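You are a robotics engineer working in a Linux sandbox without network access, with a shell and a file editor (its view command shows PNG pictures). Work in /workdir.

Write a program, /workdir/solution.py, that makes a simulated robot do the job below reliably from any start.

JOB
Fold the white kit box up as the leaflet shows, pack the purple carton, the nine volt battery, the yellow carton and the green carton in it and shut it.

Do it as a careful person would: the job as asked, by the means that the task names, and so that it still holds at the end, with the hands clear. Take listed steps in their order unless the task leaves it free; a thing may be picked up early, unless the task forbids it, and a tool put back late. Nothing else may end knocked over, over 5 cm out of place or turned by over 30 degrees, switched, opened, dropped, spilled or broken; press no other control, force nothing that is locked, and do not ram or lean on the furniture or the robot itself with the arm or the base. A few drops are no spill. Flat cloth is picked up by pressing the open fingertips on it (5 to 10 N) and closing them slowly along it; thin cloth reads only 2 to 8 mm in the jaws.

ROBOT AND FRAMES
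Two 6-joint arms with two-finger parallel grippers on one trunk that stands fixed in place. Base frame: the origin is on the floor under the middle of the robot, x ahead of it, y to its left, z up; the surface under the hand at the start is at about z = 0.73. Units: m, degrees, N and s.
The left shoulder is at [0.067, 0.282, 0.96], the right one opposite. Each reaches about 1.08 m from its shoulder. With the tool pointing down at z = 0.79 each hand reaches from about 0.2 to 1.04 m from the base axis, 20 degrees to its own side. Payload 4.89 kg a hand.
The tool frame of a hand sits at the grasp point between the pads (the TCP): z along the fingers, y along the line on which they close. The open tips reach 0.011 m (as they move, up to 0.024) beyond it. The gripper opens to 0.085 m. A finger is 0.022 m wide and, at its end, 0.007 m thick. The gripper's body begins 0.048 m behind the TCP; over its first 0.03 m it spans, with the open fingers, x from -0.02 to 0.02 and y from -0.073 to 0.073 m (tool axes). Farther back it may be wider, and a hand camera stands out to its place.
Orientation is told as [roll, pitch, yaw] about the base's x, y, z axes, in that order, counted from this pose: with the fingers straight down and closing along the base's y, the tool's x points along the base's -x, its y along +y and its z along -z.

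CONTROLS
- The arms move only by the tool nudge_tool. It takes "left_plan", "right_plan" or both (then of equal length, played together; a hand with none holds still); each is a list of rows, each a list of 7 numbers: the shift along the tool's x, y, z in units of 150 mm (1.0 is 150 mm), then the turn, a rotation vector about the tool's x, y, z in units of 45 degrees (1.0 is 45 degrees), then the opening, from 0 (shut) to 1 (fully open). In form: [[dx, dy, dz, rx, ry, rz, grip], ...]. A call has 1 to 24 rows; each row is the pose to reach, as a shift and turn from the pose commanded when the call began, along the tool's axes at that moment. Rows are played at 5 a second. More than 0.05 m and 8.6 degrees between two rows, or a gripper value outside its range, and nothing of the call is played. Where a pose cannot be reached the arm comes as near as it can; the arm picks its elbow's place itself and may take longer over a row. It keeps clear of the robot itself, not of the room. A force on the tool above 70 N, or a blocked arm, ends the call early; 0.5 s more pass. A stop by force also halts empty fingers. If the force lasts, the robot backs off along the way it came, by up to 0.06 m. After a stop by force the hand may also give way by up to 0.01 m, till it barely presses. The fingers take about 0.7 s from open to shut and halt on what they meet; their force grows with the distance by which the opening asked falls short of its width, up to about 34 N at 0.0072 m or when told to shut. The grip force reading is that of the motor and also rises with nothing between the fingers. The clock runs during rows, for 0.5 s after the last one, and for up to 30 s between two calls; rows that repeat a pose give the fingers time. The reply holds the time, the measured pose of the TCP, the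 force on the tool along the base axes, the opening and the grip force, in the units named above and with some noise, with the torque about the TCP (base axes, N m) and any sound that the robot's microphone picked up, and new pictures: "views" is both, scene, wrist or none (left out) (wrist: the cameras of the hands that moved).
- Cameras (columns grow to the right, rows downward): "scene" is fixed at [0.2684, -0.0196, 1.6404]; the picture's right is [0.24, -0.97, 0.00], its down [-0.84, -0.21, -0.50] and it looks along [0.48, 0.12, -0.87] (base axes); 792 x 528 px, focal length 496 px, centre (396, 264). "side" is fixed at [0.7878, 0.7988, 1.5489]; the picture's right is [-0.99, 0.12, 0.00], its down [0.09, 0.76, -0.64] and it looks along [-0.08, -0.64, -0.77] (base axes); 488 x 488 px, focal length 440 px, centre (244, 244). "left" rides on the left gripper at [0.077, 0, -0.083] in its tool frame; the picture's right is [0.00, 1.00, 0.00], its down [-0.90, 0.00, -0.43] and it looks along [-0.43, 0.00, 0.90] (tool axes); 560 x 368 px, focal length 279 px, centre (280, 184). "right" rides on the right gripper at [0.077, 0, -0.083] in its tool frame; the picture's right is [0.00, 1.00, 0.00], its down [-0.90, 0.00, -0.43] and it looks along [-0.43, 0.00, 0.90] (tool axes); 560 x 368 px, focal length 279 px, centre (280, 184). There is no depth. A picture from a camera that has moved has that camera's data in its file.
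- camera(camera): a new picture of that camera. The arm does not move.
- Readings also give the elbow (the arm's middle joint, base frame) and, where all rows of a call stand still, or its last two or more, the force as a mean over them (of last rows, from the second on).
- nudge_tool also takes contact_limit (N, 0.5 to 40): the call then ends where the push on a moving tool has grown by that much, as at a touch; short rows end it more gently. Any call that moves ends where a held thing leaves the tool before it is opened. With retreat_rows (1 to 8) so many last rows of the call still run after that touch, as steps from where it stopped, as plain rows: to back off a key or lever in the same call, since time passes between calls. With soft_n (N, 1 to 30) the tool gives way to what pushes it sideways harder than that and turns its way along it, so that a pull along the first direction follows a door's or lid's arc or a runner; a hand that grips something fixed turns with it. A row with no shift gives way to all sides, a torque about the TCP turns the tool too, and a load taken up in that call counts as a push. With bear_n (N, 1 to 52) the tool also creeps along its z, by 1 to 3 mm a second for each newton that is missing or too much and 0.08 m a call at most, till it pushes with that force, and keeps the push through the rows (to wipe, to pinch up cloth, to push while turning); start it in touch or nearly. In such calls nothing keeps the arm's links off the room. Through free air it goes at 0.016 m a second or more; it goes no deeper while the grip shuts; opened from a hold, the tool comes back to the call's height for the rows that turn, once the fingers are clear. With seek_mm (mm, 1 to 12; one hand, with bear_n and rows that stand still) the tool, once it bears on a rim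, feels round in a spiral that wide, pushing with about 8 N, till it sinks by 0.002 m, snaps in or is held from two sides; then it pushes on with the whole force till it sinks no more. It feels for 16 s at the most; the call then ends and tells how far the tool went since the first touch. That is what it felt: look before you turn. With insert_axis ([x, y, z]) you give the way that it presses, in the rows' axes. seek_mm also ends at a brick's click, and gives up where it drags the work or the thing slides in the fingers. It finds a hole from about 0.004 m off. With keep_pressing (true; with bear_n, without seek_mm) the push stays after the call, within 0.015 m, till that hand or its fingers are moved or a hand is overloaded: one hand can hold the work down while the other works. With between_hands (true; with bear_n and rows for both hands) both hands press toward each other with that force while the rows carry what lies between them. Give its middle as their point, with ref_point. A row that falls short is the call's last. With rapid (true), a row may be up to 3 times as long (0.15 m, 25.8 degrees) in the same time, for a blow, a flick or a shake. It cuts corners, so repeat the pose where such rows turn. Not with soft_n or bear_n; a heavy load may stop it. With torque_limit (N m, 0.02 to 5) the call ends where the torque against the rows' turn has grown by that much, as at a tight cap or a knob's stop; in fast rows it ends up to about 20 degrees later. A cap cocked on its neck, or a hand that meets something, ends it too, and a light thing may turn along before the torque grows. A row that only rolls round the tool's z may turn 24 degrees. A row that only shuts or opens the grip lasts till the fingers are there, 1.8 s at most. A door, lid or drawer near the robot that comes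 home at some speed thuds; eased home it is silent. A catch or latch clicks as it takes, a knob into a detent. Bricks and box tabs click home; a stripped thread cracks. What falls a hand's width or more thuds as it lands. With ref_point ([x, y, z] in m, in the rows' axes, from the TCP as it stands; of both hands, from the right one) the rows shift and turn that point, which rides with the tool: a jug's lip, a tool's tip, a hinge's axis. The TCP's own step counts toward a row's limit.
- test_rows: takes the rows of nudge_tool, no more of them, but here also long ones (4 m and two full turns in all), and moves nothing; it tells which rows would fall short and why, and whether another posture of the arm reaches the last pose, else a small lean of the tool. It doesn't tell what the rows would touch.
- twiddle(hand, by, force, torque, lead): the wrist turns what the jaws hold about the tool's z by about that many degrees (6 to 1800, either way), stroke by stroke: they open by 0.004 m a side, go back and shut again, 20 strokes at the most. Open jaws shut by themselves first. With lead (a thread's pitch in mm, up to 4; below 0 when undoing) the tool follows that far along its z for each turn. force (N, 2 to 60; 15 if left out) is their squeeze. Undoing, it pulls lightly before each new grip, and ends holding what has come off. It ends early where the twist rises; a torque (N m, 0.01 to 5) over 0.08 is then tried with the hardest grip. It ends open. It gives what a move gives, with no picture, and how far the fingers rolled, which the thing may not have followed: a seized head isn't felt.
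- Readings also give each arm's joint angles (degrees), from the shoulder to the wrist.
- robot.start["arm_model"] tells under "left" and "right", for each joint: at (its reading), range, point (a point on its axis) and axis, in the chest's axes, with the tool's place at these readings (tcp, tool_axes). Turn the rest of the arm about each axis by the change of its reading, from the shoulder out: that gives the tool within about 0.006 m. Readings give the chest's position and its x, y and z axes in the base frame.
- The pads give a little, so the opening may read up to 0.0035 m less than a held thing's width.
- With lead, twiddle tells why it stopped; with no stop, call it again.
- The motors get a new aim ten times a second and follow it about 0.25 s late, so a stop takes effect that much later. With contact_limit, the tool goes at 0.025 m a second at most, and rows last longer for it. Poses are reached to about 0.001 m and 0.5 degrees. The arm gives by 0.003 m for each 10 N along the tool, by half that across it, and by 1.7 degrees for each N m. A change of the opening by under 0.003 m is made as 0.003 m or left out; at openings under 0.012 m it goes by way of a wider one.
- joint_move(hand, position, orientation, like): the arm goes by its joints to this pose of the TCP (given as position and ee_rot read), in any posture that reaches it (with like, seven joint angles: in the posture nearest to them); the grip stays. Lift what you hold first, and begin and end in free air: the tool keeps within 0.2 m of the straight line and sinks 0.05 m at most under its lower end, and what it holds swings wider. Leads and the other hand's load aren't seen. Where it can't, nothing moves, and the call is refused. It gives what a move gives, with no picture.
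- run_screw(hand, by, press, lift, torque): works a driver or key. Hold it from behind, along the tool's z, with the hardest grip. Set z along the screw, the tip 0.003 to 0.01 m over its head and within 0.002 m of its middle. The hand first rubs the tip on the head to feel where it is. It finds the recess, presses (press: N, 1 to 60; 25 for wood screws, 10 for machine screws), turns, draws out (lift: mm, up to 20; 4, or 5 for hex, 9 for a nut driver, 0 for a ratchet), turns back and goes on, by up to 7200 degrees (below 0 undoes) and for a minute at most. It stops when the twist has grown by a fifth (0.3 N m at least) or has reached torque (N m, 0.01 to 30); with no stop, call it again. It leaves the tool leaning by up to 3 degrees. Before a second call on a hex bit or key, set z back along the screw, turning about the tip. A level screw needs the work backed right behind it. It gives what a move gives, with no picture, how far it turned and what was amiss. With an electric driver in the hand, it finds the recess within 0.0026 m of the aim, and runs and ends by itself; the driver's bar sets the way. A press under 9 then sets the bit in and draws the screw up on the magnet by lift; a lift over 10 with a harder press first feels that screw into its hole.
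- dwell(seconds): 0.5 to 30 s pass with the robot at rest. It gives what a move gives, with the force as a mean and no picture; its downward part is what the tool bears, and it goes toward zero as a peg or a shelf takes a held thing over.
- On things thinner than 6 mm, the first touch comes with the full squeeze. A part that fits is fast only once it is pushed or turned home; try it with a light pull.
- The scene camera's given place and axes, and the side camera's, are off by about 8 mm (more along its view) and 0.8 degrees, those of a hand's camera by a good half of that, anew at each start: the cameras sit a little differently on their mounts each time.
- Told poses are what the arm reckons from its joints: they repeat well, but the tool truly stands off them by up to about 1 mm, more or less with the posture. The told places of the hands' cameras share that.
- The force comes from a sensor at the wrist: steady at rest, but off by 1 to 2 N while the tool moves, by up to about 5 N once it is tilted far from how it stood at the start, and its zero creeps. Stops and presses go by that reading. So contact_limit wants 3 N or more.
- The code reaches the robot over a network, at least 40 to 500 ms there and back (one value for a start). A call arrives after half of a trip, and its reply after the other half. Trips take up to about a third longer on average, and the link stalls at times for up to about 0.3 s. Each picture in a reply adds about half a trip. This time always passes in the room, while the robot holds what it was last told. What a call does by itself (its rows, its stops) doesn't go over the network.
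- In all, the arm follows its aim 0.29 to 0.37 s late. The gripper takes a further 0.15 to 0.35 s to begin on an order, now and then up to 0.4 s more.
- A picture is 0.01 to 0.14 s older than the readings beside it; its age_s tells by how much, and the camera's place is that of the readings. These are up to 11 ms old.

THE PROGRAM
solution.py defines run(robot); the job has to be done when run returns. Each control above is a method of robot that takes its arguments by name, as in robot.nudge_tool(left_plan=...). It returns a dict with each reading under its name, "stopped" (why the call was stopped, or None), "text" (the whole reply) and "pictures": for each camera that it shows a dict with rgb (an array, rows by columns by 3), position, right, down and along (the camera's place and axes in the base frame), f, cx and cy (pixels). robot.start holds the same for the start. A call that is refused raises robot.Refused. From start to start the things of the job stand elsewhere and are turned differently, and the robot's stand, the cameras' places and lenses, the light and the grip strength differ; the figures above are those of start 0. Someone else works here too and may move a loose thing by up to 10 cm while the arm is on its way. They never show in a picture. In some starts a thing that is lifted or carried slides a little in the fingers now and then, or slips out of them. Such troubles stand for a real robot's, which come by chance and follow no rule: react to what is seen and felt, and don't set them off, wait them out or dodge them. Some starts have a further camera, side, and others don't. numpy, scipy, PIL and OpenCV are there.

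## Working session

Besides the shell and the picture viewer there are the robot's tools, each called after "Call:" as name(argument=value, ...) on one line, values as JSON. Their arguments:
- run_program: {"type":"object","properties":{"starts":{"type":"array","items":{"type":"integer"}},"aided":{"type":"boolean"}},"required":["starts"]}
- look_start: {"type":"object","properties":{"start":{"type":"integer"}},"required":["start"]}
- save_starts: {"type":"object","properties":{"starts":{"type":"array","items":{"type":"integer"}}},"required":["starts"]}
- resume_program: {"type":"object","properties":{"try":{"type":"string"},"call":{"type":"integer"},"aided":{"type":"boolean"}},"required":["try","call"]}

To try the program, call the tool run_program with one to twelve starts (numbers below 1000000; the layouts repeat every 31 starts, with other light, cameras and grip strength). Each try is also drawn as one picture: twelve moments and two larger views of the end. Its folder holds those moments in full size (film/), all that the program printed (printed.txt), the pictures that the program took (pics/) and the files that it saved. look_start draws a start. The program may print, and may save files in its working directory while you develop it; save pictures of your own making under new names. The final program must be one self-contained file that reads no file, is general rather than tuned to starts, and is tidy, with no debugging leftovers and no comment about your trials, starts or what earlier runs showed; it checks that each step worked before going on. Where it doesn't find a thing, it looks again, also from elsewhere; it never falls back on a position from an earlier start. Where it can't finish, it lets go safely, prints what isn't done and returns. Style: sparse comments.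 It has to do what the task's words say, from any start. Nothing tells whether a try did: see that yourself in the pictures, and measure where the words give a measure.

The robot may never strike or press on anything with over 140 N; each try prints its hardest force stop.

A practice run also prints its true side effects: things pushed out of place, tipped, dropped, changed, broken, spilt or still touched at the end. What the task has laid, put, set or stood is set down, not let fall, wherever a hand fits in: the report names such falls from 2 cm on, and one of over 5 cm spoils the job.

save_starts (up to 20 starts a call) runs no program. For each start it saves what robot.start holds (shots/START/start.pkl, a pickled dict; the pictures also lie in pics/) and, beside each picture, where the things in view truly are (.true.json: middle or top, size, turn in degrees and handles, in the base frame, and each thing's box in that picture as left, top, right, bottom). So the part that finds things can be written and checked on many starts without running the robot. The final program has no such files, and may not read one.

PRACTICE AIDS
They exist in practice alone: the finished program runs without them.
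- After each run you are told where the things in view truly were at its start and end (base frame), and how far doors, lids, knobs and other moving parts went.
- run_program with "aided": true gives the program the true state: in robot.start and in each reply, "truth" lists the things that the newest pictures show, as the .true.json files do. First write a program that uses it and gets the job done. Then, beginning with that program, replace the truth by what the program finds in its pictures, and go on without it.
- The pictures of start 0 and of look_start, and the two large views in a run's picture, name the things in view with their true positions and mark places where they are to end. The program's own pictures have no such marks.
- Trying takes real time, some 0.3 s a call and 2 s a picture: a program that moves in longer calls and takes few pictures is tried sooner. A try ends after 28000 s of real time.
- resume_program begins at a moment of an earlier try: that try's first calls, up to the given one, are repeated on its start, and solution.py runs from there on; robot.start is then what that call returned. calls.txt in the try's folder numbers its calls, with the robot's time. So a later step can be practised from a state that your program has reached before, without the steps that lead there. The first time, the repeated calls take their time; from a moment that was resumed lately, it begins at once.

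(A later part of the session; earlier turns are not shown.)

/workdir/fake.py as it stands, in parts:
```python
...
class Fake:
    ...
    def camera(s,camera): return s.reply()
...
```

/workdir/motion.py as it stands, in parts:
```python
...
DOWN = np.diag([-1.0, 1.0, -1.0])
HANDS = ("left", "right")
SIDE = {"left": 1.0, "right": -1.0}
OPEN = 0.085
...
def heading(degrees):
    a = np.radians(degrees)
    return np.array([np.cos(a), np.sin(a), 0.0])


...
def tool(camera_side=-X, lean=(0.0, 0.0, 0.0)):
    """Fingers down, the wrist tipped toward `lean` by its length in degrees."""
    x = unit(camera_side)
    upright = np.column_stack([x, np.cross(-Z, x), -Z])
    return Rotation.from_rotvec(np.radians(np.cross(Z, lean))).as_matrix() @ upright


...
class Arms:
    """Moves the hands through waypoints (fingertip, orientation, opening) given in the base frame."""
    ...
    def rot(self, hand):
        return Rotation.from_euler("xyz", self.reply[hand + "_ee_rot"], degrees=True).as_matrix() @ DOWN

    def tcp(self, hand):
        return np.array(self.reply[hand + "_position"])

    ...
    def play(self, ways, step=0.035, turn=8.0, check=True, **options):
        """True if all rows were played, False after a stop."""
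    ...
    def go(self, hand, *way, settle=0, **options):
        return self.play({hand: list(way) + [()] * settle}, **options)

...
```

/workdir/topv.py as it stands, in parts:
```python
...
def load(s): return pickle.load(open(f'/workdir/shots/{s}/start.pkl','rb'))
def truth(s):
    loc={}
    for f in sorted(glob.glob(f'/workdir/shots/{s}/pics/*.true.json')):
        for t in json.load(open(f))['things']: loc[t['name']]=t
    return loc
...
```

View /tmp/a.png

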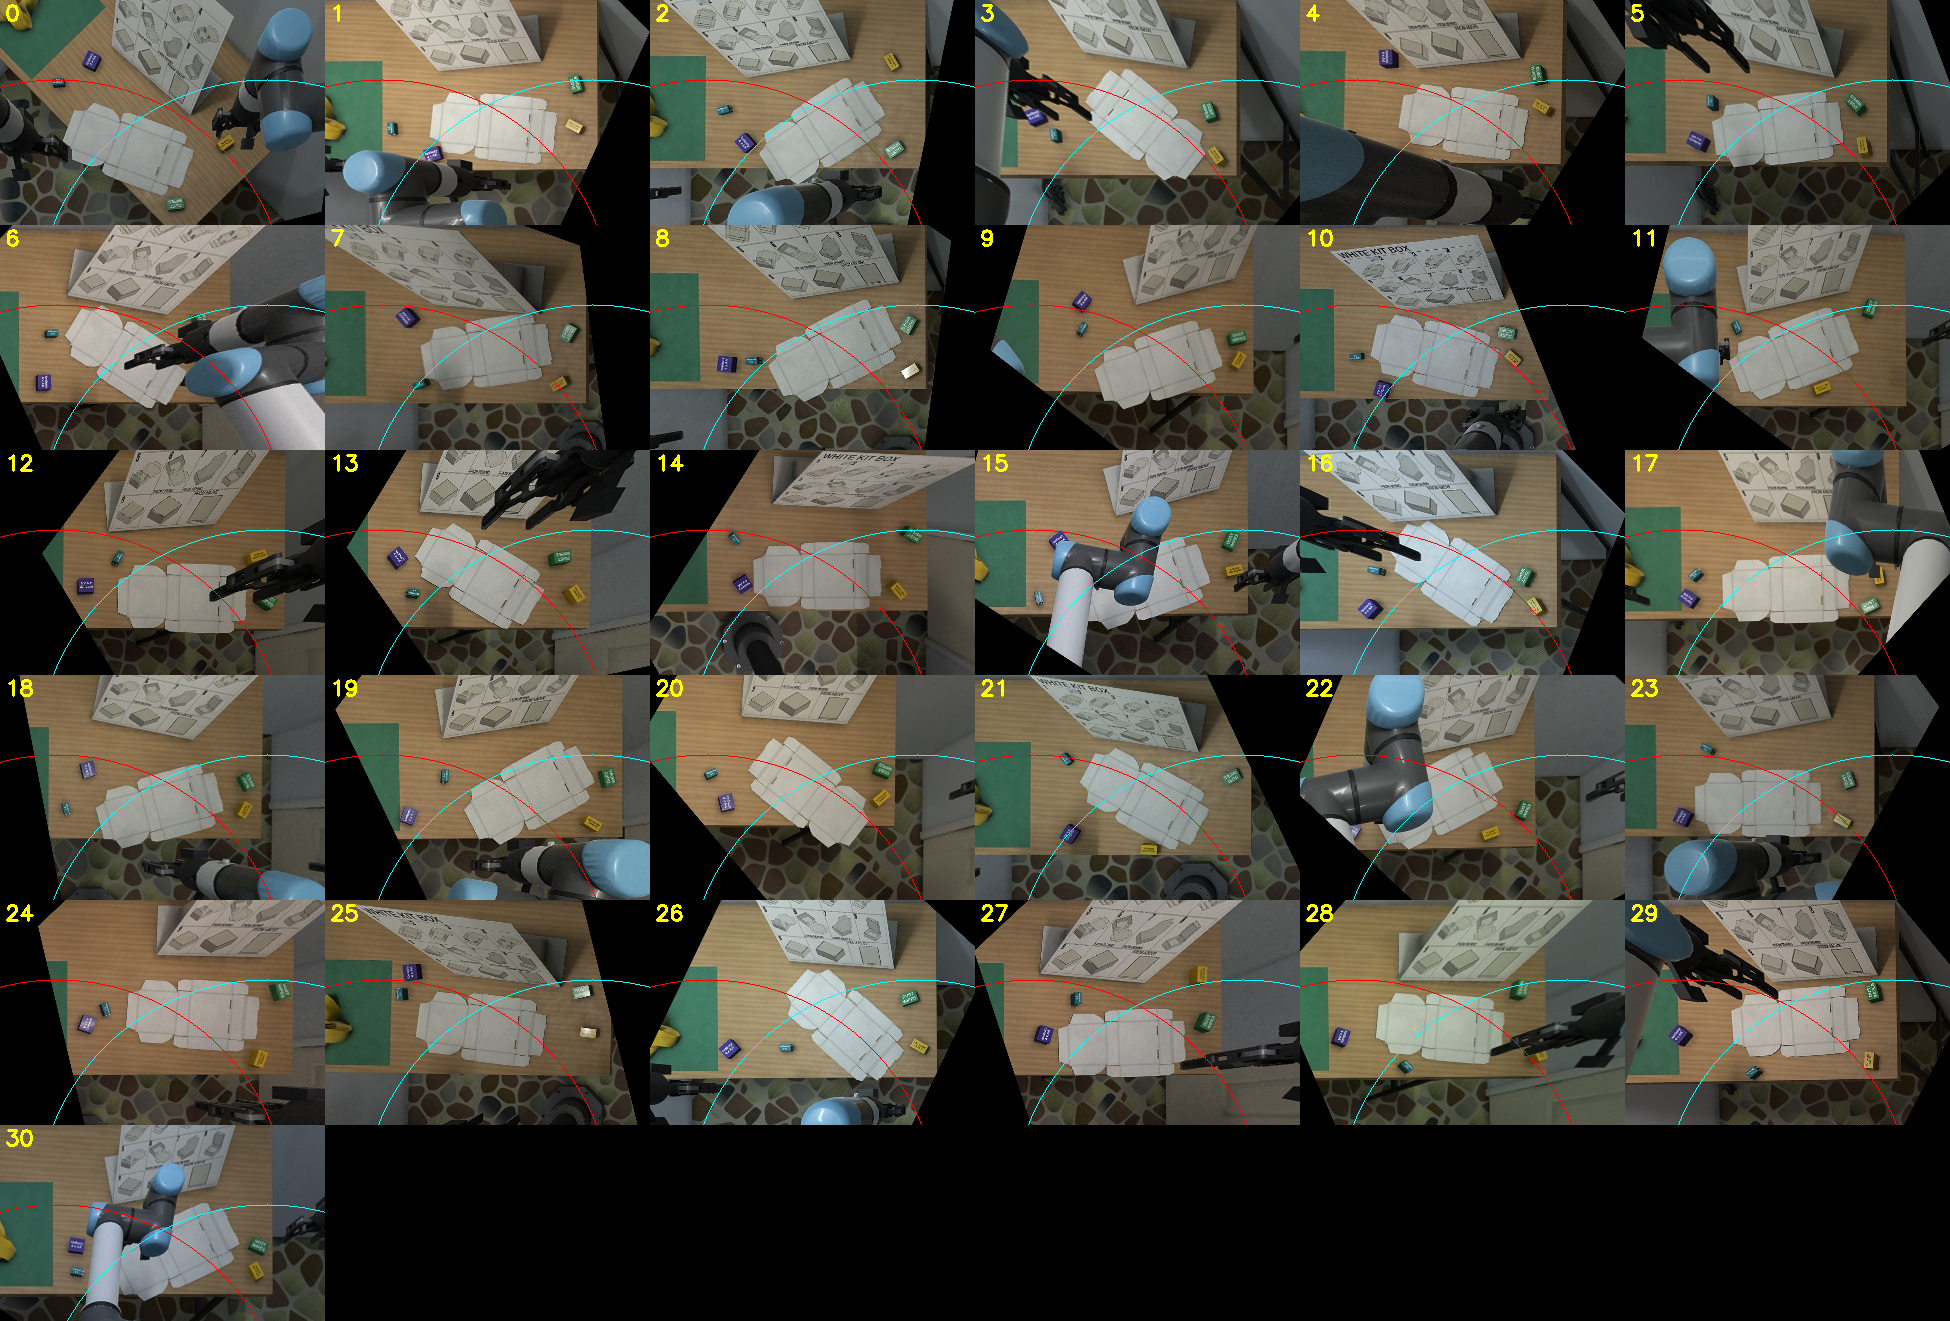

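```bash
cd /workdir; python - <<'E'
from topv import *
import collections
S=collections.defaultdict(set)
for s in range(31):
    T=truth(s); st=load(s)
    for k,t in T.items():
        if 'size' in t: S[k].add((tuple(t['size']),tuple(t.get('foot_top_z',()))))
    if s<6: print({k:(round(p['f'],1),p['cx'],p['cy'],p['rgb'].shape) for k,p in st['pictures'].items() if k in('left','right')})
for k,v in S.items(): print(k,v)
print(st['pictures']['left'].keys())
ims=[load(s)['pictures'][h]['rgb'] for s,h in ((0,'left'),(8,'right'),(17,'left'),(25,'right'),(21,'left'),(29,'right'))]
cv2.imwrite('/tmp/a.png',np.vstack([np.hstack(ims[:3]),np.hstack(ims[3:])])[:,:,::-1])
E
```

```text
{'right': (279.0, 280.0, 184.0, (368, 560, 3)), 'left': (279.0, 280.0, 184.0, (368, 560, 3))}
{'right': (279.0, 280.0, 184.0, (368, 560, 3)), 'left': (279.0, 280.0, 184.0, (368, 560, 3))}
{'right': (279.0, 280.0, 184.0, (368, 560, 3)), 'left': (279.0, 280.0, 184.0, (368, 560, 3))}
{'right': (279.0, 280.0, 184.0, (368, 560, 3)), 'left': (279.0, 280.0, 184.0, (368, 560, 3))}
{'right': (279.0, 280.0, 184.0, (368, 560, 3)), 'left': (279.0, 280.0, 184.0, (368, 560, 3))}
{'right': (279.0, 280.0, 184.0, (368, 560, 3)), 'left': (279.0, 280.0, 184.0, (368, 560, 3))}
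white kit box {((0.173, 0.163, 0.003), (0.73, 0.733))}
purple carton {((0.06, 0.053, 0.017), (0.73, 0.747))}
white kit box inside {((0.146, 0.126), ())}
nine volt battery {((0.049, 0.026, 0.018), (0.73, 0.747))}
yellow carton {((0.062, 0.036, 0.02), (0.73, 0.75))}
green carton {((0.066, 0.044, 0.018), (0.73, 0.748))}
dict_keys(['position', 'right', 'down', 'along', 'f', 'cx', 'cy', 'age_s', 'rgb'])
```

View /tmp/a.png

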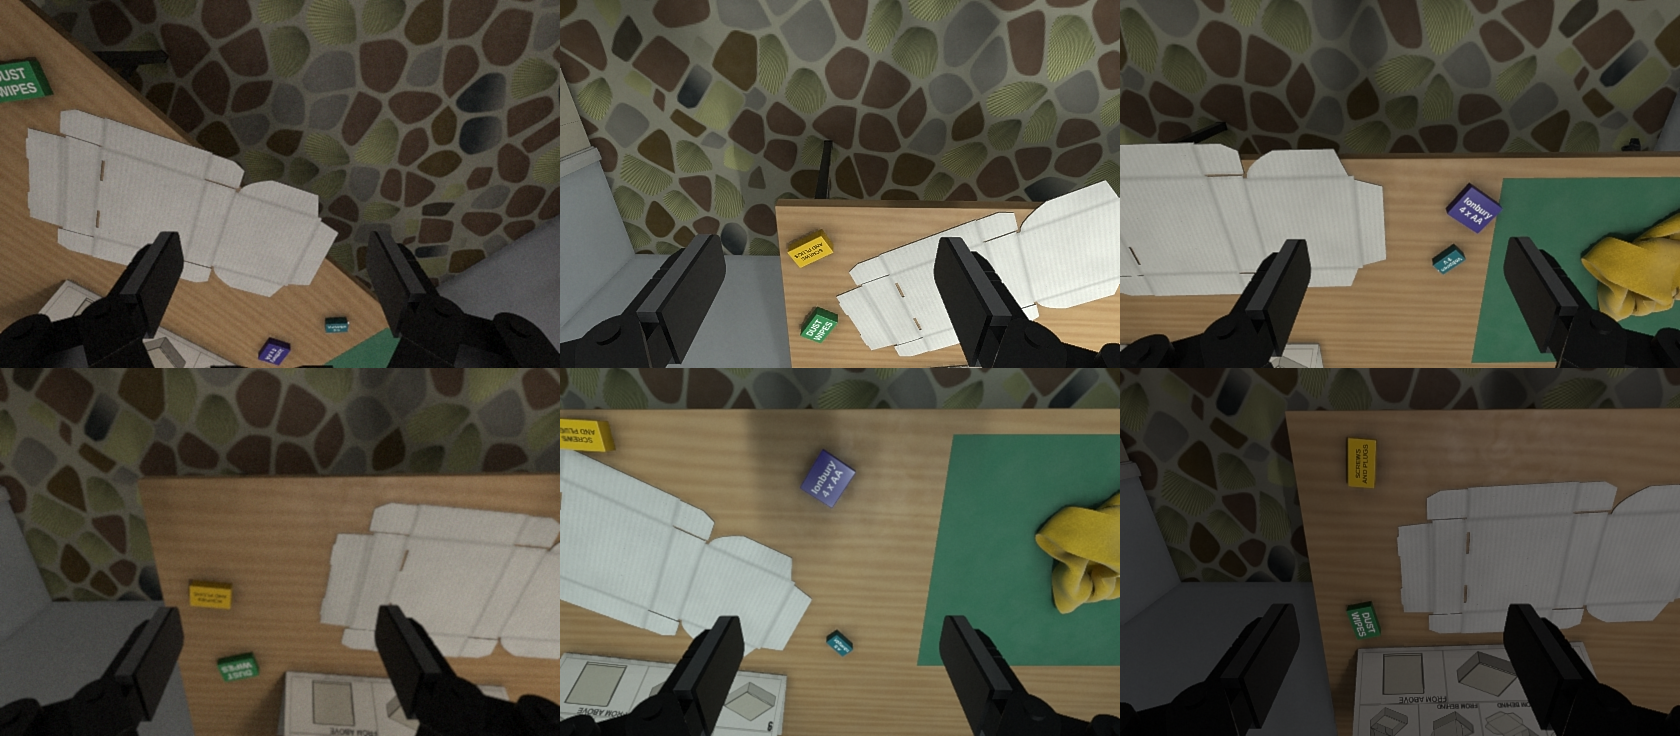

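```bash
cd /workdir; ls runs/039_start14/pics | tail -5; cat > solution.py <<'E'
import sys; sys.path.insert(0,'/workdir')
from motion import *
import pickle
def run(robot):
    a=Arms(robot); shots=[]; T={}
    def snap(h,tag):
        r=robot.camera(camera=h); shots.append(dict(r['pictures'][h],hand=h,tag=tag,tcp=a.tcp(h),rot=a.rot(h)))
        for t in r.get('truth',[]): T[t['name']]=t
    for tag,(x,y,z,lean) in enumerate(((0.62,0.24,1.03,5),(0.86,0.30,1.02,-5))):
        a.play({h:[(np.array([x,y*SIDE[h],z]),tool(-X,lean*X),OPEN),(),(),()] for h in HANDS},step=0.045)
        for h in HANDS: snap(h,tag)
    b=T['white kit box']; c=np.array(b['centre'])+0.07*heading(b['yaw']+90); c[0]=min(c[0],0.8)
    a.play({h:[(np.array([0.62,0.36*SIDE[h],0.98]),DOWN)] for h in HANDS},step=0.045)
    for h in HANDS:
        for k,(yaw,z) in enumerate(((75,0.2),(0,0.15),(-75,0.2))):
            d=heading(yaw*SIDE[h])
            a.go(h,(c*[1,1,0]+0.02*d+(0.73+z)*Z,tool(-d)),settle=3,step=0.045); snap(h,2+k)
        a.go(h,(np.array([0.62,0.36*SIDE[h],0.98]),DOWN),step=0.045)
    pickle.dump((shots,T),open('survey.pkl','wb'))
E
```

```text
525_scene.png
526_left.json
526_left.png
527_right.json
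527_right.png
```

Call:
run_program(starts=[0,3,6,8,11,17,20,21,25,26,28,29], aided=true)

```text
start 0: the program ran to its end; ended at 39 s after 21 calls; force stops 0; side effects: none; picture: runs/040_start0/film.png
truly, at the start (base frame, m): white kit box middle [0.7, 0.089, 0.731], turned -20.0 degrees; purple carton middle [1.065, 0.3, 0.738], turned -26.0 degrees; white kit box inside top [0.7, 0.09, 0.733], turned -20.0 degrees; nine volt battery middle [0.978, 0.432, 0.739], turned 94.0 degrees; yellow carton middle [0.737, -0.233, 0.74], turned -55.0 degrees; green carton middle [0.497, -0.038, 0.739], turned 97.0 degrees; white kit box inner wall middle [0.645, -0.062, 0.731], turned to -0.0 degrees (shut 90.0, open 0.0); white kit box wall top middle [0.654, -0.036, 0.731], turned to -0.0 degrees (shut 90.0, open 0.0); white kit box front wall middle [0.664, -0.011, 0.731], turned to -0.0 degrees (shut 90.0, open 0.0); white kit box right front ear middle [0.767, -0.05, 0.731], turned to -0.0 degrees (shut 90.0, open 0.0); white kit box left back ear middle [0.632, 0.225, 0.731], turned to 0.0 degrees (shut 90.0, open 0.0); white kit box left lid wing middle [0.677, 0.32, 0.731], turned to 0.0 degrees (shut 90.0, open 0.0); white kit box left front ear middle [0.559, 0.025, 0.731], turned to -0.0 degrees (shut 90.0, open 0.0); white kit box left side middle [0.596, 0.127, 0.731], turned to 0.0 degrees (shut 90.0, open 0.0); white kit box back wall middle [0.736, 0.188, 0.731], turned to -0.0 degrees (shut 90.0, open 0.0); white kit box lid middle [0.77, 0.283, 0.731], turned to -0.0 degrees (shut 90.0, open 0.0)
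truly, at the end (base frame, m): white kit box middle [0.7, 0.089, 0.731], turned -20.0 degrees; purple carton middle [1.065, 0.3, 0.738], turned -26.0 degrees; white kit box inside top [0.7, 0.09, 0.733], turned -20.0 degrees; nine volt battery middle [0.978, 0.432, 0.739], turned 94.0 degrees; yellow carton middle [0.737, -0.233, 0.74], turned -55.0 degrees; green carton middle [0.497, -0.038, 0.739], turned 97.0 degrees; white kit box left lid wing middle [0.677, 0.32, 0.731], turned to 0.0 degrees (shut 90.0, open 0.0); white kit box left back ear middle [0.632, 0.225, 0.731], turned to 0.0 degrees (shut 90.0, open 0.0); white kit box lid middle [0.77, 0.283, 0.731], turned to -0.0 degrees (shut 90.0, open 0.0); white kit box lid flap middle [0.803, 0.373, 0.731], turned to 0.0 degrees (shut 90.0, open 0.0); white kit box back wall middle [0.736, 0.188, 0.731], turned to -0.0 degrees (shut 90.0, open 0.0); white kit box left side middle [0.596, 0.127, 0.731], turned to 0.0 degrees (shut 90.0, open 0.0); white kit box right lid wing middle [0.866, 0.251, 0.731], turned to 0.0 degrees (shut 90.0, open 0.0); white kit box inner wall middle [0.645, -0.062, 0.731], turned to -0.0 degrees (shut 90.0, open 0.0); white kit box right back ear middle [0.839, 0.15, 0.731], turned to 0.0 degrees (shut 90.0, open 0.0); white kit box wall top middle [0.654, -0.036, 0.731], turned to -0.0 degrees (shut 90.0, open 0.0)
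truly, parts that move: white kit box inner wall turns from 90 (shut) to 0 (open) degrees: -0 at the start, -0 to -0 on the way, -0 at the end; white kit box wall top turns from 90 (shut) to 0 (open) degrees: -0 at the start, -0 to -0 on the way, -0 at the end; white kit box front wall turns from 90 (shut) to 0 (open) degrees: -0 at the start, -0 to -0 on the way, -0 at the end; white kit box right front ear turns from 90 (shut) to 0 (open) degrees: -0 at the start, -0 to -0 on the way, -0 at the end; white kit box left back ear turns from 90 (shut) to 0 (open) degrees: 0 at the start, 0 to 0 on the way, 0 at the end; white kit box left lid wing turns from 90 (shut) to 0 (open) degrees: 0 at the start, 0 to 0 on the way, 0 at the end; white kit box left front ear turns from 90 (shut) to 0 (open) degrees: -0 at the start, -0 to -0 on the way, -0 at the end; white kit box left side turns from 90 (shut) to 0 (open) degrees: 0 at the start, 0 to 0 on the way, 0 at the end

start 3: the program ran to its end; ended at 36 s after 21 calls; force stops 0; side effects: none; picture: runs/040_start3/film.png
truly, at the start (base frame, m): white kit box middle [0.826, 0.022, 0.731], turned 141.0 degrees; purple carton middle [0.813, 0.401, 0.738], turned -69.0 degrees; white kit box inside top [0.825, 0.021, 0.733], turned 141.0 degrees; nine volt battery middle [0.74, 0.323, 0.739], turned 7.0 degrees; yellow carton middle [0.656, -0.321, 0.74], turned -145.0 degrees; green carton middle [0.833, -0.289, 0.739], turned -161.0 degrees; white kit box lid flap middle [0.635, -0.211, 0.731], turned to 0.0 degrees (shut 90.0, open 0.0); white kit box right lid wing middle [0.616, -0.076, 0.731], turned to 0.0 degrees (shut 90.0, open 0.0); white kit box lid middle [0.696, -0.137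, 0.731], turned to 0.0 degrees (shut 90.0, open 0.0); white kit box right front ear middle [0.809, 0.176, 0.731], turned to -0.0 degrees (shut 90.0, open 0.0); white kit box right back ear middle [0.674, 0.011, 0.731], turned to 0.0 degrees (shut 90.0, open 0.0); white kit box right side middle [0.741, 0.093, 0.731], turned to 0.0 degrees (shut 90.0, open 0.0); white kit box left lid wing middle [0.772, -0.203, 0.731], turned to 0.0 degrees (shut 90.0, open 0.0); white kit box back wall middle [0.76, -0.059, 0.731], turned to -0.0 degrees (shut 90.0, open 0.0)
truly, at the end (base frame, m): white kit box middle [0.826, 0.022, 0.731], turned 141.0 degrees; purple carton middle [0.813, 0.401, 0.738], turned -69.0 degrees; white kit box inside top [0.825, 0.021, 0.733], turned 141.0 degrees; nine volt battery middle [0.74, 0.323, 0.739], turned 7.0 degrees; yellow carton middle [0.656, -0.321, 0.74], turned -145.0 degrees; green carton middle [0.833, -0.289, 0.739], turned -161.0 degrees; white kit box lid flap middle [0.635, -0.211, 0.731], turned to 0.0 degrees (shut 90.0, open 0.0); white kit box left lid wing middle [0.772, -0.203, 0.731], turned to 0.0 degrees (shut 90.0, open 0.0); white kit box lid middle [0.696, -0.137, 0.731], turned to 0.0 degrees (shut 90.0, open 0.0); white kit box right front ear middle [0.809, 0.176, 0.731], turned to -0.0 degrees (shut 90.0, open 0.0); white kit box right lid wing middle [0.616, -0.076, 0.731], turned to 0.0 degrees (shut 90.0, open 0.0); white kit box right side middle [0.741, 0.093, 0.731], turned to 0.0 degrees (shut 90.0, open 0.0); white kit box left back ear middle [0.845, -0.129, 0.731], turned to 0.0 degrees (shut 90.0, open 0.0); white kit box back wall middle [0.76, -0.059, 0.731], turned to -0.0 degrees (shut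 90.0, open 0.0); white kit box right back ear middle [0.674, 0.011, 0.731], turned to 0.0 degrees (shut 90.0, open 0.0)
truly, parts that move: white kit box lid flap turns from 90 (shut) to 0 (open) degrees: 0 at the start, 0 to 0 on the way, 0 at the end; white kit box right lid wing turns from 90 (shut) to 0 (open) degrees: 0 at the start, 0 to 0 on the way, 0 at the end; white kit box lid turns from 90 (shut) to 0 (open) degrees: 0 at the start, 0 to 0 on the way, 0 at the end; white kit box right front ear turns from 90 (shut) to 0 (open) degrees: -0 at the start, -0 to -0 on the way, -0 at the end; white kit box right back ear turns from 90 (shut) to 0 (open) degrees: 0 at the start, 0 to 0 on the way, 0 at the end; white kit box right side turns from 90 (shut) to 0 (open) degrees: 0 at the start, 0 to 0 on the way, 0 at the end; white kit box left lid wing turns from 90 (shut) to 0 (open) degrees: 0 at the start, 0 to 0 on the way, 0 at the end; white kit box back wall turns from 90 (shut) to 0 (open) degrees: -0 at the start, -0 to -0 on the way, -0 at the end

start 6: the program crashed; ended at 33 s after 19 calls; force stops 0; side effects: none; picture: runs/040_start6/film.png
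truly, at the start (base frame, m): white kit box middle [0.744, 0.046, 0.731], turned -32.0 degrees; purple carton middle [0.667, 0.446, 0.738], turned -179.0 degrees; white kit box inside top [0.745, 0.047, 0.733], turned -32.0 degrees; nine volt battery middle [0.865, 0.412, 0.739], turned -88.0 degrees; yellow carton middle [0.774, -0.219, 0.74], turned 102.0 degrees; green carton middle [0.912, -0.198, 0.739], turned 8.0 degrees; white kit box inner wall middle [0.659, -0.09, 0.731], turned to 0.0 degrees (shut 90.0, open 0.0); white kit box wall top middle [0.673, -0.067, 0.731], turned to -0.0 degrees (shut 90.0, open 0.0); white kit box front wall middle [0.688, -0.044, 0.731], turned to -0.0 degrees (shut 90.0, open 0.0); white kit box right front ear middle [0.781, -0.104, 0.731], turned to -0.0 degrees (shut 90.0, open 0.0); white kit box left lid wing middle [0.771, 0.277, 0.731], turned to 0.0 degrees (shut 90.0, open 0.0); white kit box left back ear middle [0.707, 0.194, 0.731], turned to 0.0 degrees (shut 90.0, open 0.0); white kit box left front ear middle [0.593, 0.014, 0.731], turned to -0.0 degrees (shut 90.0, open 0.0); white kit box right side middle [0.838, -0.013, 0.731], turned to 0.0 degrees (shut 90.0, open 0.0); white kit box left side middle [0.65, 0.105, 0.731], turned to 0.0 degrees (shut 90.0, open 0.0); white kit box lid middle [0.854, 0.221, 0.731], turned to 0.0 degrees (shut 90.0, open 0.0)
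truly, at the end (base frame, m): white kit box middle [0.744, 0.046, 0.731], turned -32.0 degrees; purple carton middle [0.667, 0.446, 0.738], turned -179.0 degrees; white kit box inside top [0.745, 0.047, 0.733], turned -32.0 degrees; nine volt battery middle [0.865, 0.412, 0.739], turned -88.0 degrees; yellow carton middle [0.774, -0.219, 0.74], turned 102.0 degrees; green carton middle [0.912, -0.198, 0.739], turned 8.0 degrees; white kit box back wall middle [0.8, 0.135, 0.731], turned to -0.0 degrees (shut 90.0, open 0.0); white kit box right back ear middle [0.894, 0.076, 0.731], turned to 0.0 degrees (shut 90.0, open 0.0); white kit box left back ear middle [0.707, 0.194, 0.731], turned to 0.0 degrees (shut 90.0, open 0.0); white kit box lid middle [0.854, 0.221, 0.731], turned to 0.0 degrees (shut 90.0, open 0.0); white kit box right side middle [0.838, -0.013, 0.731], turned to 0.0 degrees (shut 90.0, open 0.0); white kit box left side middle [0.65, 0.105, 0.731], turned to 0.0 degrees (shut 90.0, open 0.0); white kit box right lid wing middle [0.941, 0.17, 0.731], turned to 0.0 degrees (shut 90.0, open 0.0); white kit box left lid wing middle [0.771, 0.277, 0.731], turned to 0.0 degrees (shut 90.0, open 0.0); white kit box front wall middle [0.688, -0.044, 0.731], turned to -0.0 degrees (shut 90.0, open 0.0); white kit box wall top middle [0.673, -0.067, 0.731], turned to -0.0 degrees (shut 90.0, open 0.0)
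truly, parts that move: white kit box inner wall turns from 90 (shut) to 0 (open) degrees: 0 at the start, 0 to 0 on the way, 0 at the end; white kit box wall top turns from 90 (shut) to 0 (open) degrees: -0 at the start, -0 to -0 on the way, -0 at the end; white kit box front wall turns from 90 (shut) to 0 (open) degrees: -0 at the start, -0 to -0 on the way, -0 at the end; white kit box right front ear turns from 90 (shut) to 0 (open) degrees: -0 at the start, -0 to -0 on the way, -0 at the end; white kit box left lid wing turns from 90 (shut) to 0 (open) degrees: 0 at the start, 0 to 0 on the way, 0 at the end; white kit box left back ear turns from 90 (shut) to 0 (open) degrees: 0 at the start, 0 to 0 on the way, 0 at the end; white kit box left front ear turns from 90 (shut) to 0 (open) degrees: -0 at the start, -0 to -0 on the way, -0 at the end; white kit box right side turns from 90 (shut) to 0 (open) degrees: 0 at the start, 0 to 0 on the way, 0 at the end
Traceback (most recent call last):
  File "solution.py", line 17, in run
    a.go(h,(c*[1,1,0]+0.02*d+(0.73+z)*Z,tool(-d)),settle=3,step=0.045); snap(h,2+k)
    ~~~~^^^^^^^^^^^^^^^^^^^^^^^^^^^^^^^^^^^^^^^^^^^^^^^^^^^^^^^^^^^^^^
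  File "/workdir/motion.py", line 134, in go
    return self.play({hand: list(way) + [()] * settle}, **options)
           ~~~~~~~~~^^^^^^^^^^^^^^^^^^^^^^^^^^^^^^^^^^^^^^^^^^^^^^
  File "/workdir/motion.py", line 130, in play
    raise Trouble(f"the {h} hand fell short of its aim by {miss.round(3)} " + str([l for l in self.reply["text"].split("\n") if "ow " in l or "short" in l]))
motion.Trouble: the right hand fell short of its aim by [ 0.008 -0.014 -0.034] ['right hand out of reach, approached as far as the arm can: row 4 (row 4: joint 3 at its end (1 is at the shoulder); short by 0.004 m and 4.0 degrees)', "right joints allow a turn about the tool's z of: [170.0, -170.0]"]

start 8: the program ran to its end; ended at 37 s after 21 calls; force stops 0; side effects: none; picture: runs/040_start8/film.png
truly, at the start (base frame, m): white kit box middle [0.814, -0.147, 0.731], turned 26.0 degrees; purple carton middle [0.737, 0.322, 0.738], turned -6.0 degrees; white kit box inside top [0.813, -0.146, 0.733], turned 26.0 degrees; nine volt battery middle [0.749, 0.218, 0.739], turned -87.0 degrees; yellow carton middle [0.71, -0.387, 0.74], turned -59.0 degrees; green carton middle [0.888, -0.378, 0.739], turned 151.0 degrees; white kit box lid flap middle [0.681, 0.124, 0.731], turned to 0.0 degrees (shut 90.0, open 0.0); white kit box left lid wing middle [0.632, -0.004, 0.731], turned to 0.0 degrees (shut 90.0, open 0.0); white kit box lid middle [0.723, 0.038, 0.731], turned to -0.0 degrees (shut 90.0, open 0.0); white kit box left back ear middle [0.669, -0.101, 0.731], turned to 0.0 degrees (shut 90.0, open 0.0); white kit box left side middle [0.715, -0.196, 0.731], turned to 0.0 degrees (shut 90.0, open 0.0); white kit box right lid wing middle [0.812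, 0.085, 0.731], turned to 0.0 degrees (shut 90.0, open 0.0); white kit box left front ear middle [0.762, -0.292, 0.731], turned to -0.0 degrees (shut 90.0, open 0.0); white kit box back wall middle [0.768, -0.052, 0.731], turned to -0.0 degrees (shut 90.0, open 0.0); white kit box right back ear middle [0.867, -0.004, 0.731], turned to 0.0 degrees (shut 90.0, open 0.0)
truly, at the end (base frame, m): white kit box middle [0.814, -0.147, 0.731], turned 26.0 degrees; purple carton middle [0.737, 0.322, 0.738], turned -6.0 degrees; white kit box inside top [0.813, -0.146, 0.733], turned 26.0 degrees; nine volt battery middle [0.749, 0.218, 0.739], turned -87.0 degrees; yellow carton middle [0.71, -0.387, 0.74], turned -59.0 degrees; green carton middle [0.888, -0.378, 0.739], turned 151.0 degrees; white kit box left front ear middle [0.762, -0.292, 0.731], turned to -0.0 degrees (shut 90.0, open 0.0); white kit box left side middle [0.715, -0.196, 0.731], turned to 0.0 degrees (shut 90.0, open 0.0); white kit box lid flap middle [0.681, 0.124, 0.731], turned to 0.0 degrees (shut 90.0, open 0.0); white kit box left back ear middle [0.669, -0.101, 0.731], turned to 0.0 degrees (shut 90.0, open 0.0); white kit box front wall middle [0.861, -0.242, 0.731], turned to -0.0 degrees (shut 90.0, open 0.0); white kit box wall top middle [0.873, -0.267, 0.731], turned to -0.0 degrees (shut 90.0, open 0.0); white kit box inner wall middle [0.885, -0.291, 0.731], turned to 0.0 degrees (shut 90.0, open 0.0); white kit box right lid wing middle [0.812, 0.085, 0.731], turned to 0.0 degrees (shut 90.0, open 0.0); white kit box lid middle [0.723, 0.038, 0.731], turned to -0.0 degrees (shut 90.0, open 0.0); white kit box back wall middle [0.768, -0.052, 0.731], turned to -0.0 degrees (shut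 90.0, open 0.0)
truly, parts that move: white kit box lid flap turns from 90 (shut) to 0 (open) degrees: 0 at the start, 0 to 0 on the way, 0 at the end; white kit box left lid wing turns from 90 (shut) to 0 (open) degrees: 0 at the start, 0 to 0 on the way, 0 at the end; white kit box lid turns from 90 (shut) to 0 (open) degrees: -0 at the start, -0 to -0 on the way, -0 at the end; white kit box left back ear turns from 90 (shut) to 0 (open) degrees: 0 at the start, 0 to 0 on the way, 0 at the end; white kit box left side turns from 90 (shut) to 0 (open) degrees: 0 at the start, 0 to 0 on the way, 0 at the end; white kit box right lid wing turns from 90 (shut) to 0 (open) degrees: 0 at the start, 0 to 0 on the way, 0 at the end; white kit box left front ear turns from 90 (shut) to 0 (open) degrees: -0 at the start, -0 to -0 on the way, -0 at the end; white kit box back wall turns from 90 (shut) to 0 (open) degrees: -0 at the start, -0 to -0 on the way, -0 at the end

start 11: the program ran to its end; ended at 44 s after 21 calls; force stops 0; side effects: none; picture: runs/040_start11/film.png
truly, at the start (base frame, m): white kit box middle [0.819, -0.097, 0.731], turned 21.0 degrees; purple carton middle [0.844, 0.336, 0.738], turned -102.0 degrees; white kit box inside top [0.819, -0.096, 0.733], turned 21.0 degrees; nine volt battery middle [0.898, 0.196, 0.739], turned -154.0 degrees; yellow carton middle [0.657, -0.139, 0.74], turned 111.0 degrees; green carton middle [0.979, -0.339, 0.739], turned -20.0 degrees; white kit box left front ear middle [0.754, -0.237, 0.731], turned to -0.0 degrees (shut 90.0, open 0.0); white kit box lid flap middle [0.713, 0.185, 0.731], turned to 0.0 degrees (shut 90.0, open 0.0); white kit box inner wall middle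 [0.876, -0.247, 0.731], turned to 0.0 degrees (shut 90.0, open 0.0); white kit box wall top middle [0.867, -0.222, 0.731], turned to -0.0 degrees (shut 90.0, open 0.0); white kit box front wall middle [0.857, -0.196, 0.731], turned to -0.0 degrees (shut 90.0, open 0.0); white kit box left side middle [0.716, -0.136, 0.731], turned to 0.0 degrees (shut 90.0, open 0.0); white kit box lid middle [0.747, 0.096, 0.731], turned to 0.0 degrees (shut 90.0, open 0.0); white kit box left lid wing middle [0.652, 0.063, 0.731], turned to 0.0 degrees (shut 90.0, open 0.0); white kit box right lid wing middle [0.84, 0.134, 0.731], turned to 0.0 degrees (shut 90.0, open 0.0); white kit box right front ear middle [0.961, -0.159, 0.731], turned to -0.0 degrees (shut 90.0, open 0.0)
truly, at the end (base frame, m): white kit box middle [0.819, -0.097, 0.731], turned 21.0 degrees; purple carton middle [0.844, 0.336, 0.738], turned -102.0 degrees; white kit box inside top [0.819, -0.096, 0.733], turned 21.0 degrees; nine volt battery middle [0.898, 0.196, 0.739], turned -154.0 degrees; yellow carton middle [0.657, -0.139, 0.74], turned 111.0 degrees; green carton middle [0.979, -0.339, 0.739], turned -20.0 degrees; white kit box left front ear middle [0.754, -0.237, 0.731], turned to -0.0 degrees (shut 90.0, open 0.0); white kit box lid flap middle [0.713, 0.185, 0.731], turned to 0.0 degrees (shut 90.0, open 0.0); white kit box left side middle [0.716, -0.136, 0.731], turned to 0.0 degrees (shut 90.0, open 0.0); white kit box inner wall middle [0.876, -0.247, 0.731], turned to 0.0 degrees (shut 90.0, open 0.0); white kit box wall top middle [0.867, -0.222, 0.731], turned to -0.0 degrees (shut 90.0, open 0.0); white kit box front wall middle [0.857, -0.196, 0.731], turned to -0.0 degrees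 (shut 90.0, open 0.0); white kit box lid middle [0.747, 0.096, 0.731], turned to 0.0 degrees (shut 90.0, open 0.0); white kit box left lid wing middle [0.652, 0.063, 0.731], turned to 0.0 degrees (shut 90.0, open 0.0); white kit box right lid wing middle [0.84, 0.134, 0.731], turned to 0.0 degrees (shut 90.0, open 0.0); white kit box left back ear middle [0.679, -0.038, 0.731], turned to 0.0 degrees (shut 90.0, open 0.0)
truly, parts that move: white kit box left front ear turns from 90 (shut) to 0 (open) degrees: -0 at the start, -0 to -0 on the way, -0 at the end; white kit box lid flap turns from 90 (shut) to 0 (open) degrees: 0 at the start, 0 to 0 on the way, 0 at the end; white kit box inner wall turns from 90 (shut) to 0 (open) degrees: 0 at the start, 0 to 0 on the way, 0 at the end; white kit box wall top turns from 90 (shut) to 0 (open) degrees: -0 at the start, -0 to -0 on the way, -0 at the end; white kit box front wall turns from 90 (shut) to 0 (open) degrees: -0 at the start, -0 to -0 on the way, -0 at the end; white kit box left side turns from 90 (shut) to 0 (open) degrees: 0 at the start, 0 to 0 on the way, 0 at the end; white kit box lid turns from 90 (shut) to 0 (open) degrees: 0 at the start, 0 to 0 on the way, 0 at the end; white kit box left lid wing turns from 90 (shut) to 0 (open) degrees: 0 at the start, 0 to 0 on the way, 0 at the end

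start 17: the program ran to its end; ended at 37 s after 21 calls; force stops 0; side effects: none; picture: runs/040_start17/film.png
truly, at the start (base frame, m): white kit box middle [0.751, -0.052, 0.731], turned 1.0 degrees; purple carton middle [0.714, 0.401, 0.738], turned 54.0 degrees; white kit box inside top [0.751, -0.05, 0.733], turned 1.0 degrees; nine volt battery middle [0.808, 0.37, 0.739], turned -48.0 degrees; yellow carton middle [0.79, -0.356, 0.74], turned -171.0 degrees; green carton middle [0.676, -0.321, 0.739], turned -65.0 degrees; white kit box inner wall middle [0.753, -0.212, 0.731], turned to 0.0 degrees (shut 90.0, open 0.0); white kit box left lid wing middle [0.647, 0.156, 0.731], turned to 0.0 degrees (shut 90.0, open 0.0); white kit box lid flap middle [0.746, 0.25, 0.731], turned to 0.0 degrees (shut 90.0, open 0.0); white kit box wall top middle [0.753, -0.185, 0.731], turned to -0.0 degrees (shut 90.0, open 0.0); white kit box left front ear middle [0.642, -0.161, 0.731], turned to -0.0 degrees (shut 90.0, open 0.0); white kit box front wall middle [0.753, -0.158, 0.731], turned to -0.0 degrees (shut 90.0, open 0.0); white kit box lid middle [0.748, 0.154, 0.731], turned to 0.0 degrees (shut 90.0, open 0.0); white kit box left back ear middle [0.639, 0.052, 0.731], turned to 0.0 degrees (shut 90.0, open 0.0); white kit box right front ear middle [0.863, -0.158, 0.731], turned to -0.0 degrees (shut 90.0, open 0.0); white kit box back wall middle [0.749, 0.054, 0.731], turned to -0.0 degrees (shut 90.0, open 0.0)
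truly, at the end (base frame, m): white kit box middle [0.751, -0.052, 0.731], turned 1.0 degrees; purple carton middle [0.714, 0.401, 0.738], turned 54.0 degrees; white kit box inside top [0.751, -0.05, 0.733], turned 1.0 degrees; nine volt battery middle [0.808, 0.37, 0.739], turned -48.0 degrees; yellow carton middle [0.79, -0.356, 0.74], turned -171.0 degrees; green carton middle [0.676, -0.321, 0.739], turned -65.0 degrees; white kit box lid flap middle [0.746, 0.25, 0.731], turned to 0.0 degrees (shut 90.0, open 0.0); white kit box inner wall middle [0.753, -0.212, 0.731], turned to 0.0 degrees (shut 90.0, open 0.0); white kit box left front ear middle [0.642, -0.161, 0.731], turned to -0.0 degrees (shut 90.0, open 0.0); white kit box left lid wing middle [0.647, 0.156, 0.731], turned to 0.0 degrees (shut 90.0, open 0.0); white kit box wall top middle [0.753, -0.185, 0.731], turned to -0.0 degrees (shut 90.0, open 0.0); white kit box lid middle [0.748, 0.154, 0.731], turned to 0.0 degrees (shut 90.0, open 0.0); white kit box front wall middle [0.753, -0.158, 0.731], turned to -0.0 degrees (shut 90.0, open 0.0); white kit box right lid wing middle [0.848, 0.159, 0.731], turned to 0.0 degrees (shut 90.0, open 0.0); white kit box left side middle [0.64, -0.054, 0.731], turned to -0.0 degrees (shut 90.0, open 0.0); white kit box left back ear middle [0.639, 0.052, 0.731], turned to 0.0 degrees (shut 90.0, open 0.0)
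truly, parts that move: white kit box inner wall turns from 90 (shut) to 0 (open) degrees: 0 at the start, 0 to 0 on the way, 0 at the end; white kit box left lid wing turns from 90 (shut) to 0 (open) degrees: 0 at the start, 0 to 0 on the way, 0 at the end; white kit box lid flap turns from 90 (shut) to 0 (open) degrees: 0 at the start, 0 to 0 on the way, 0 at the end; white kit box wall top turns from 90 (shut) to 0 (open) degrees: -0 at the start, -0 to -0 on the way, -0 at the end; white kit box left front ear turns from 90 (shut) to 0 (open) degrees: -0 at the start, -0 to -0 on the way, -0 at the end; white kit box front wall turns from 90 (shut) to 0 (open) degrees: -0 at the start, -0 to -0 on the way, -0 at the end; white kit box lid turns from 90 (shut) to 0 (open) degrees: 0 at the start, 0 to 0 on the way, 0 at the end; white kit box left back ear turns from 90 (shut) to 0 (open) degrees: 0 at the start, 0 to 0 on the way, 0 at the end

start 20: the program ran to its end; ended at 44 s after 21 calls; force stops 0; side effects: none; picture: runs/040_start20/film.png
truly, at the start (base frame, m): white kit box middle [0.858, 0.061, 0.731], turned 142.0 degrees; purple carton middle [0.775, 0.343, 0.738], turned -167.0 degrees; white kit box inside top [0.857, 0.06, 0.733], turned 142.0 degrees; nine volt battery middle [0.889, 0.403, 0.739], turned -66.0 degrees; yellow carton middle [0.794, -0.268, 0.74], turned 132.0 degrees; green carton middle [0.905, -0.279, 0.739], turned 68.0 degrees; white kit box lid flap middle [0.672, -0.177, 0.731], turned to 0.0 degrees (shut 90.0, open 0.0); white kit box left lid wing middle [0.809, -0.165, 0.731], turned to 0.0 degrees (shut 90.0, open 0.0); white kit box lid middle [0.731, -0.101, 0.731], turned to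 -0.0 degrees (shut 90.0, open 0.0); white kit box right lid wing middle [0.65, -0.042, 0.731], turned to 0.0 degrees (shut 90.0, open 0.0); white kit box left back ear middle [0.881, -0.089, 0.731], turned to 0.0 degrees (shut 90.0, open 0.0); white kit box back wall middle [0.793, -0.022, 0.731], turned to -0.0 degrees (shut 90.0, open 0.0); white kit box right back ear middle [0.706, 0.047, 0.731], turned to 0.0 degrees (shut 90.0, open 0.0)
truly, at the end (base frame, m): white kit box middle [0.858, 0.061, 0.731], turned 142.0 degrees; purple carton middle [0.775, 0.343, 0.738], turned -167.0 degrees; white kit box inside top [0.857, 0.06, 0.733], turned 142.0 degrees; nine volt battery middle [0.889, 0.403, 0.739], turned -66.0 degrees; yellow carton middle [0.794, -0.268, 0.74], turned 132.0 degrees; green carton middle [0.905, -0.279, 0.739], turned 68.0 degrees; white kit box lid flap middle [0.672, -0.177, 0.731], turned to 0.0 degrees (shut 90.0, open 0.0); white kit box right front ear middle [0.837, 0.214, 0.731], turned to -0.0 degrees (shut 90.0, open 0.0); white kit box left lid wing middle [0.809, -0.165, 0.731], turned to 0.0 degrees (shut 90.0, open 0.0); white kit box right side middle [0.771, 0.13, 0.731], turned to 0.0 degrees (shut 90.0, open 0.0); white kit box lid middle [0.731, -0.101, 0.731], turned to -0.0 degrees (shut 90.0, open 0.0); white kit box right lid wing middle [0.65, -0.042, 0.731], turned to 0.0 degrees (shut 90.0, open 0.0); white kit box right back ear middle [0.706, 0.047, 0.731], turned to 0.0 degrees (shut 90.0, open 0.0)
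truly, parts that move: white kit box lid flap turns from 90 (shut) to 0 (open) degrees: 0 at the start, 0 to 0 on the way, 0 at the end; white kit box left lid wing turns from 90 (shut) to 0 (open) degrees: 0 at the start, 0 to 0 on the way, 0 at the end; white kit box lid turns from 90 (shut) to 0 (open) degrees: -0 at the start, -0 to -0 on the way, -0 at the end; white kit box right lid wing turns from 90 (shut) to 0 (open) degrees: 0 at the start, 0 to 0 on the way, 0 at the end; white kit box left back ear turns from 90 (shut) to 0 (open) degrees: 0 at the start, 0 to 0 on the way, 0 at the end; white kit box back wall turns from 90 (shut) to 0 (open) degrees: -0 at the start, -0 to -0 on the way, -0 at the end; white kit box right back ear turns from 90 (shut) to 0 (open) degrees: 0 at the start, 0 to 0 on the way, 0 at the end; white kit box right side turns from 90 (shut) to 0 (open) degrees: 0 at the start, 0 to 0 on the way, 0 at the end

start 21: the program ran to its end; ended at 38 s after 21 calls; force stops 0; side effects: none; picture: runs/040_start21/film.png
truly, at the start (base frame, m): white kit box middle [0.788, -0.074, 0.731], turned -28.0 degrees; purple carton middle [0.677, 0.273, 0.738], turned 147.0 degrees; white kit box inside top [0.789, -0.073, 0.733], turned -28.0 degrees; nine volt battery middle [0.974, 0.29, 0.739], turned 41.0 degrees; yellow carton middle [0.62, -0.043, 0.74], turned -93.0 degrees; green carton middle [0.903, -0.363, 0.739], turned 118.0 degrees; white kit box inner wall middle [0.714, -0.216, 0.731], turned to 0.0 degrees (shut 90.0, open 0.0); white kit box left lid wing middle [0.797, 0.158, 0.731], turned to 0.0 degrees (shut 90.0, open 0.0); white kit box wall top middle [0.726, -0.192, 0.731], turned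 to -0.0 degrees (shut 90.0, open 0.0); white kit box left front ear middle [0.641, -0.118, 0.731], turned to -0.0 degrees (shut 90.0, open 0.0); white kit box front wall middle [0.739, -0.168, 0.731], turned to -0.0 degrees (shut 90.0, open 0.0); white kit box left back ear middle [0.74, 0.07, 0.731], turned to 0.0 degrees (shut 90.0, open 0.0); white kit box right front ear middle [0.836, -0.221, 0.731], turned to -0.0 degrees (shut 90.0, open 0.0); white kit box lid flap middle [0.929, 0.193, 0.731], turned to 0.0 degrees (shut 90.0, open 0.0); white kit box lid middle [0.884, 0.108, 0.731], turned to 0.0 degrees (shut 90.0, open 0.0); white kit box left side middle [0.69, -0.023, 0.731], turned to -0.0 degrees (shut 90.0, open 0.0)
truly, at the end (base frame, m): white kit box middle [0.788, -0.074, 0.731], turned -28.0 degrees; purple carton middle [0.677, 0.273, 0.738], turned 147.0 degrees; white kit box inside top [0.789, -0.073, 0.733], turned -28.0 degrees; nine volt battery middle [0.974, 0.29, 0.739], turned 41.0 degrees; yellow carton middle [0.62, -0.043, 0.74], turned -93.0 degrees; green carton middle [0.903, -0.363, 0.739], turned 118.0 degrees; white kit box inner wall middle [0.714, -0.216, 0.731], turned to 0.0 degrees (shut 90.0, open 0.0); white kit box wall top middle [0.726, -0.192, 0.731], turned to -0.0 degrees (shut 90.0, open 0.0); white kit box front wall middle [0.739, -0.168, 0.731], turned to -0.0 degrees (shut 90.0, open 0.0); white kit box left front ear middle [0.641, -0.118, 0.731], turned to -0.0 degrees (shut 90.0, open 0.0); white kit box right front ear middle [0.836, -0.221, 0.731], turned to -0.0 degrees (shut 90.0, open 0.0); white kit box left lid wing middle [0.797, 0.158, 0.731], turned to 0.0 degrees (shut 90.0, open 0.0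); white kit box left back ear middle [0.74, 0.07, 0.731], turned to 0.0 degrees (shut 90.0, open 0.0); white kit box left side middle [0.69, -0.023, 0.731], turned to -0.0 degrees (shut 90.0, open 0.0); duster middle [0.78, 0.683, 0.752], its own corners [[0.844, 0.711, 0.732], [0.903, 0.675, 0.736], [0.737, 0.706, 0.771], [0.683, 0.77, 0.731]], 24% lying open; white kit box lid flap middle [0.929, 0.193, 0.731], turned to 0.0 degrees (shut 90.0, open 0.0)
truly, parts that move: white kit box inner wall turns from 90 (shut) to 0 (open) degrees: 0 at the start, 0 to 0 on the way, 0 at the end; white kit box left lid wing turns from 90 (shut) to 0 (open) degrees: 0 at the start, 0 to 0 on the way, 0 at the end; white kit box wall top turns from 90 (shut) to 0 (open) degrees: -0 at the start, -0 to -0 on the way, -0 at the end; white kit box left front ear turns from 90 (shut) to 0 (open) degrees: -0 at the start, -0 to -0 on the way, -0 at the end; white kit box front wall turns from 90 (shut) to 0 (open) degrees: -0 at the start, -0 to -0 on the way, -0 at the end; white kit box left back ear turns from 90 (shut) to 0 (open) degrees: 0 at the start, 0 to 0 on the way, 0 at the end; white kit box right front ear turns from 90 (shut) to 0 (open) degrees: -0 at the start, -0 to -0 on the way, -0 at the end; white kit box lid flap turns from 90 (shut) to 0 (open) degrees: 0 at the start, 0 to 0 on the way, 0 at the end

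start 25: the program ran to its end; ended at 35 s after 21 calls; force stops 0; side effects: none; picture: runs/040_start25/film.png
truly, at the start (base frame, m): white kit box middle [0.77, -0.043, 0.731], turned -6.0 degrees; purple carton middle [0.993, 0.296, 0.738], turned 8.0 degrees; white kit box inside top [0.77, -0.041, 0.733], turned -6.0 degrees; nine volt battery middle [0.906, 0.336, 0.739], turned 6.0 degrees; yellow carton middle [0.767, -0.407, 0.74], turned -97.0 degrees; green carton middle [0.925, -0.377, 0.739], turned -76.0 degrees; white kit box left lid wing middle [0.692, 0.176, 0.731], turned to 0.0 degrees (shut 90.0, open 0.0); white kit box left front ear middle [0.648, -0.138, 0.731], turned to -0.0 degrees (shut 90.0, open 0.0); white kit box inner wall middle [0.753, -0.202, 0.731], turned to 0.0 degrees (shut 90.0, open 0.0); white kit box left back ear middle [0.671, 0.074, 0.731], turned to 0.0 degrees (shut 90.0, open 0.0); white kit box wall top middle [0.756, -0.175, 0.731], turned to -0.0 degrees (shut 90.0, open 0.0); white kit box front wall middle [0.758, -0.148, 0.731], turned to -0.0 degrees (shut 90.0, open 0.0); white kit box lid middle [0.791, 0.163, 0.731], turned to 0.0 degrees (shut 90.0, open 0.0); white kit box lid flap middle [0.802, 0.258, 0.731], turned to 0.0 degrees (shut 90.0, open 0.0); white kit box back wall middle [0.781, 0.063, 0.731], turned to -0.0 degrees (shut 90.0, open 0.0); white kit box left side middle [0.66, -0.031, 0.731], turned to 0.0 degrees (shut 90.0, open 0.0)
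truly, at the end (base frame, m): white kit box middle [0.77, -0.043, 0.731], turned -6.0 degrees; purple carton middle [0.993, 0.296, 0.738], turned 8.0 degrees; white kit box inside top [0.77, -0.041, 0.733], turned -6.0 degrees; nine volt battery middle [0.906, 0.336, 0.739], turned 6.0 degrees; yellow carton middle [0.767, -0.407, 0.74], turned -97.0 degrees; green carton middle [0.925, -0.377, 0.739], turned -76.0 degrees; white kit box left lid wing middle [0.692, 0.176, 0.731], turned to 0.0 degrees (shut 90.0, open 0.0); white kit box inner wall middle [0.753, -0.202, 0.731], turned to 0.0 degrees (shut 90.0, open 0.0); white kit box lid flap middle [0.802, 0.258, 0.731], turned to 0.0 degrees (shut 90.0, open 0.0); white kit box left front ear middle [0.648, -0.138, 0.731], turned to -0.0 degrees (shut 90.0, open 0.0); white kit box wall top middle [0.756, -0.175, 0.731], turned to -0.0 degrees (shut 90.0, open 0.0); white kit box front wall middle [0.758, -0.148, 0.731], turned to -0.0 degrees (shut 90.0, open 0.0); white kit box lid middle [0.791, 0.163, 0.731], turned to 0.0 degrees (shut 90.0, open 0.0); white kit box left back ear middle [0.671, 0.074, 0.731], turned to 0.0 degrees (shut 90.0, open 0.0); duster middle [0.78, 0.633, 0.752], its own corners [[0.844, 0.661, 0.732], [0.903, 0.625, 0.736], [0.737, 0.656, 0.771], [0.683, 0.72, 0.731]], 24% lying open; white kit box right front ear middle [0.868, -0.161, 0.731], turned to -0.0 degrees (shut 90.0, open 0.0)
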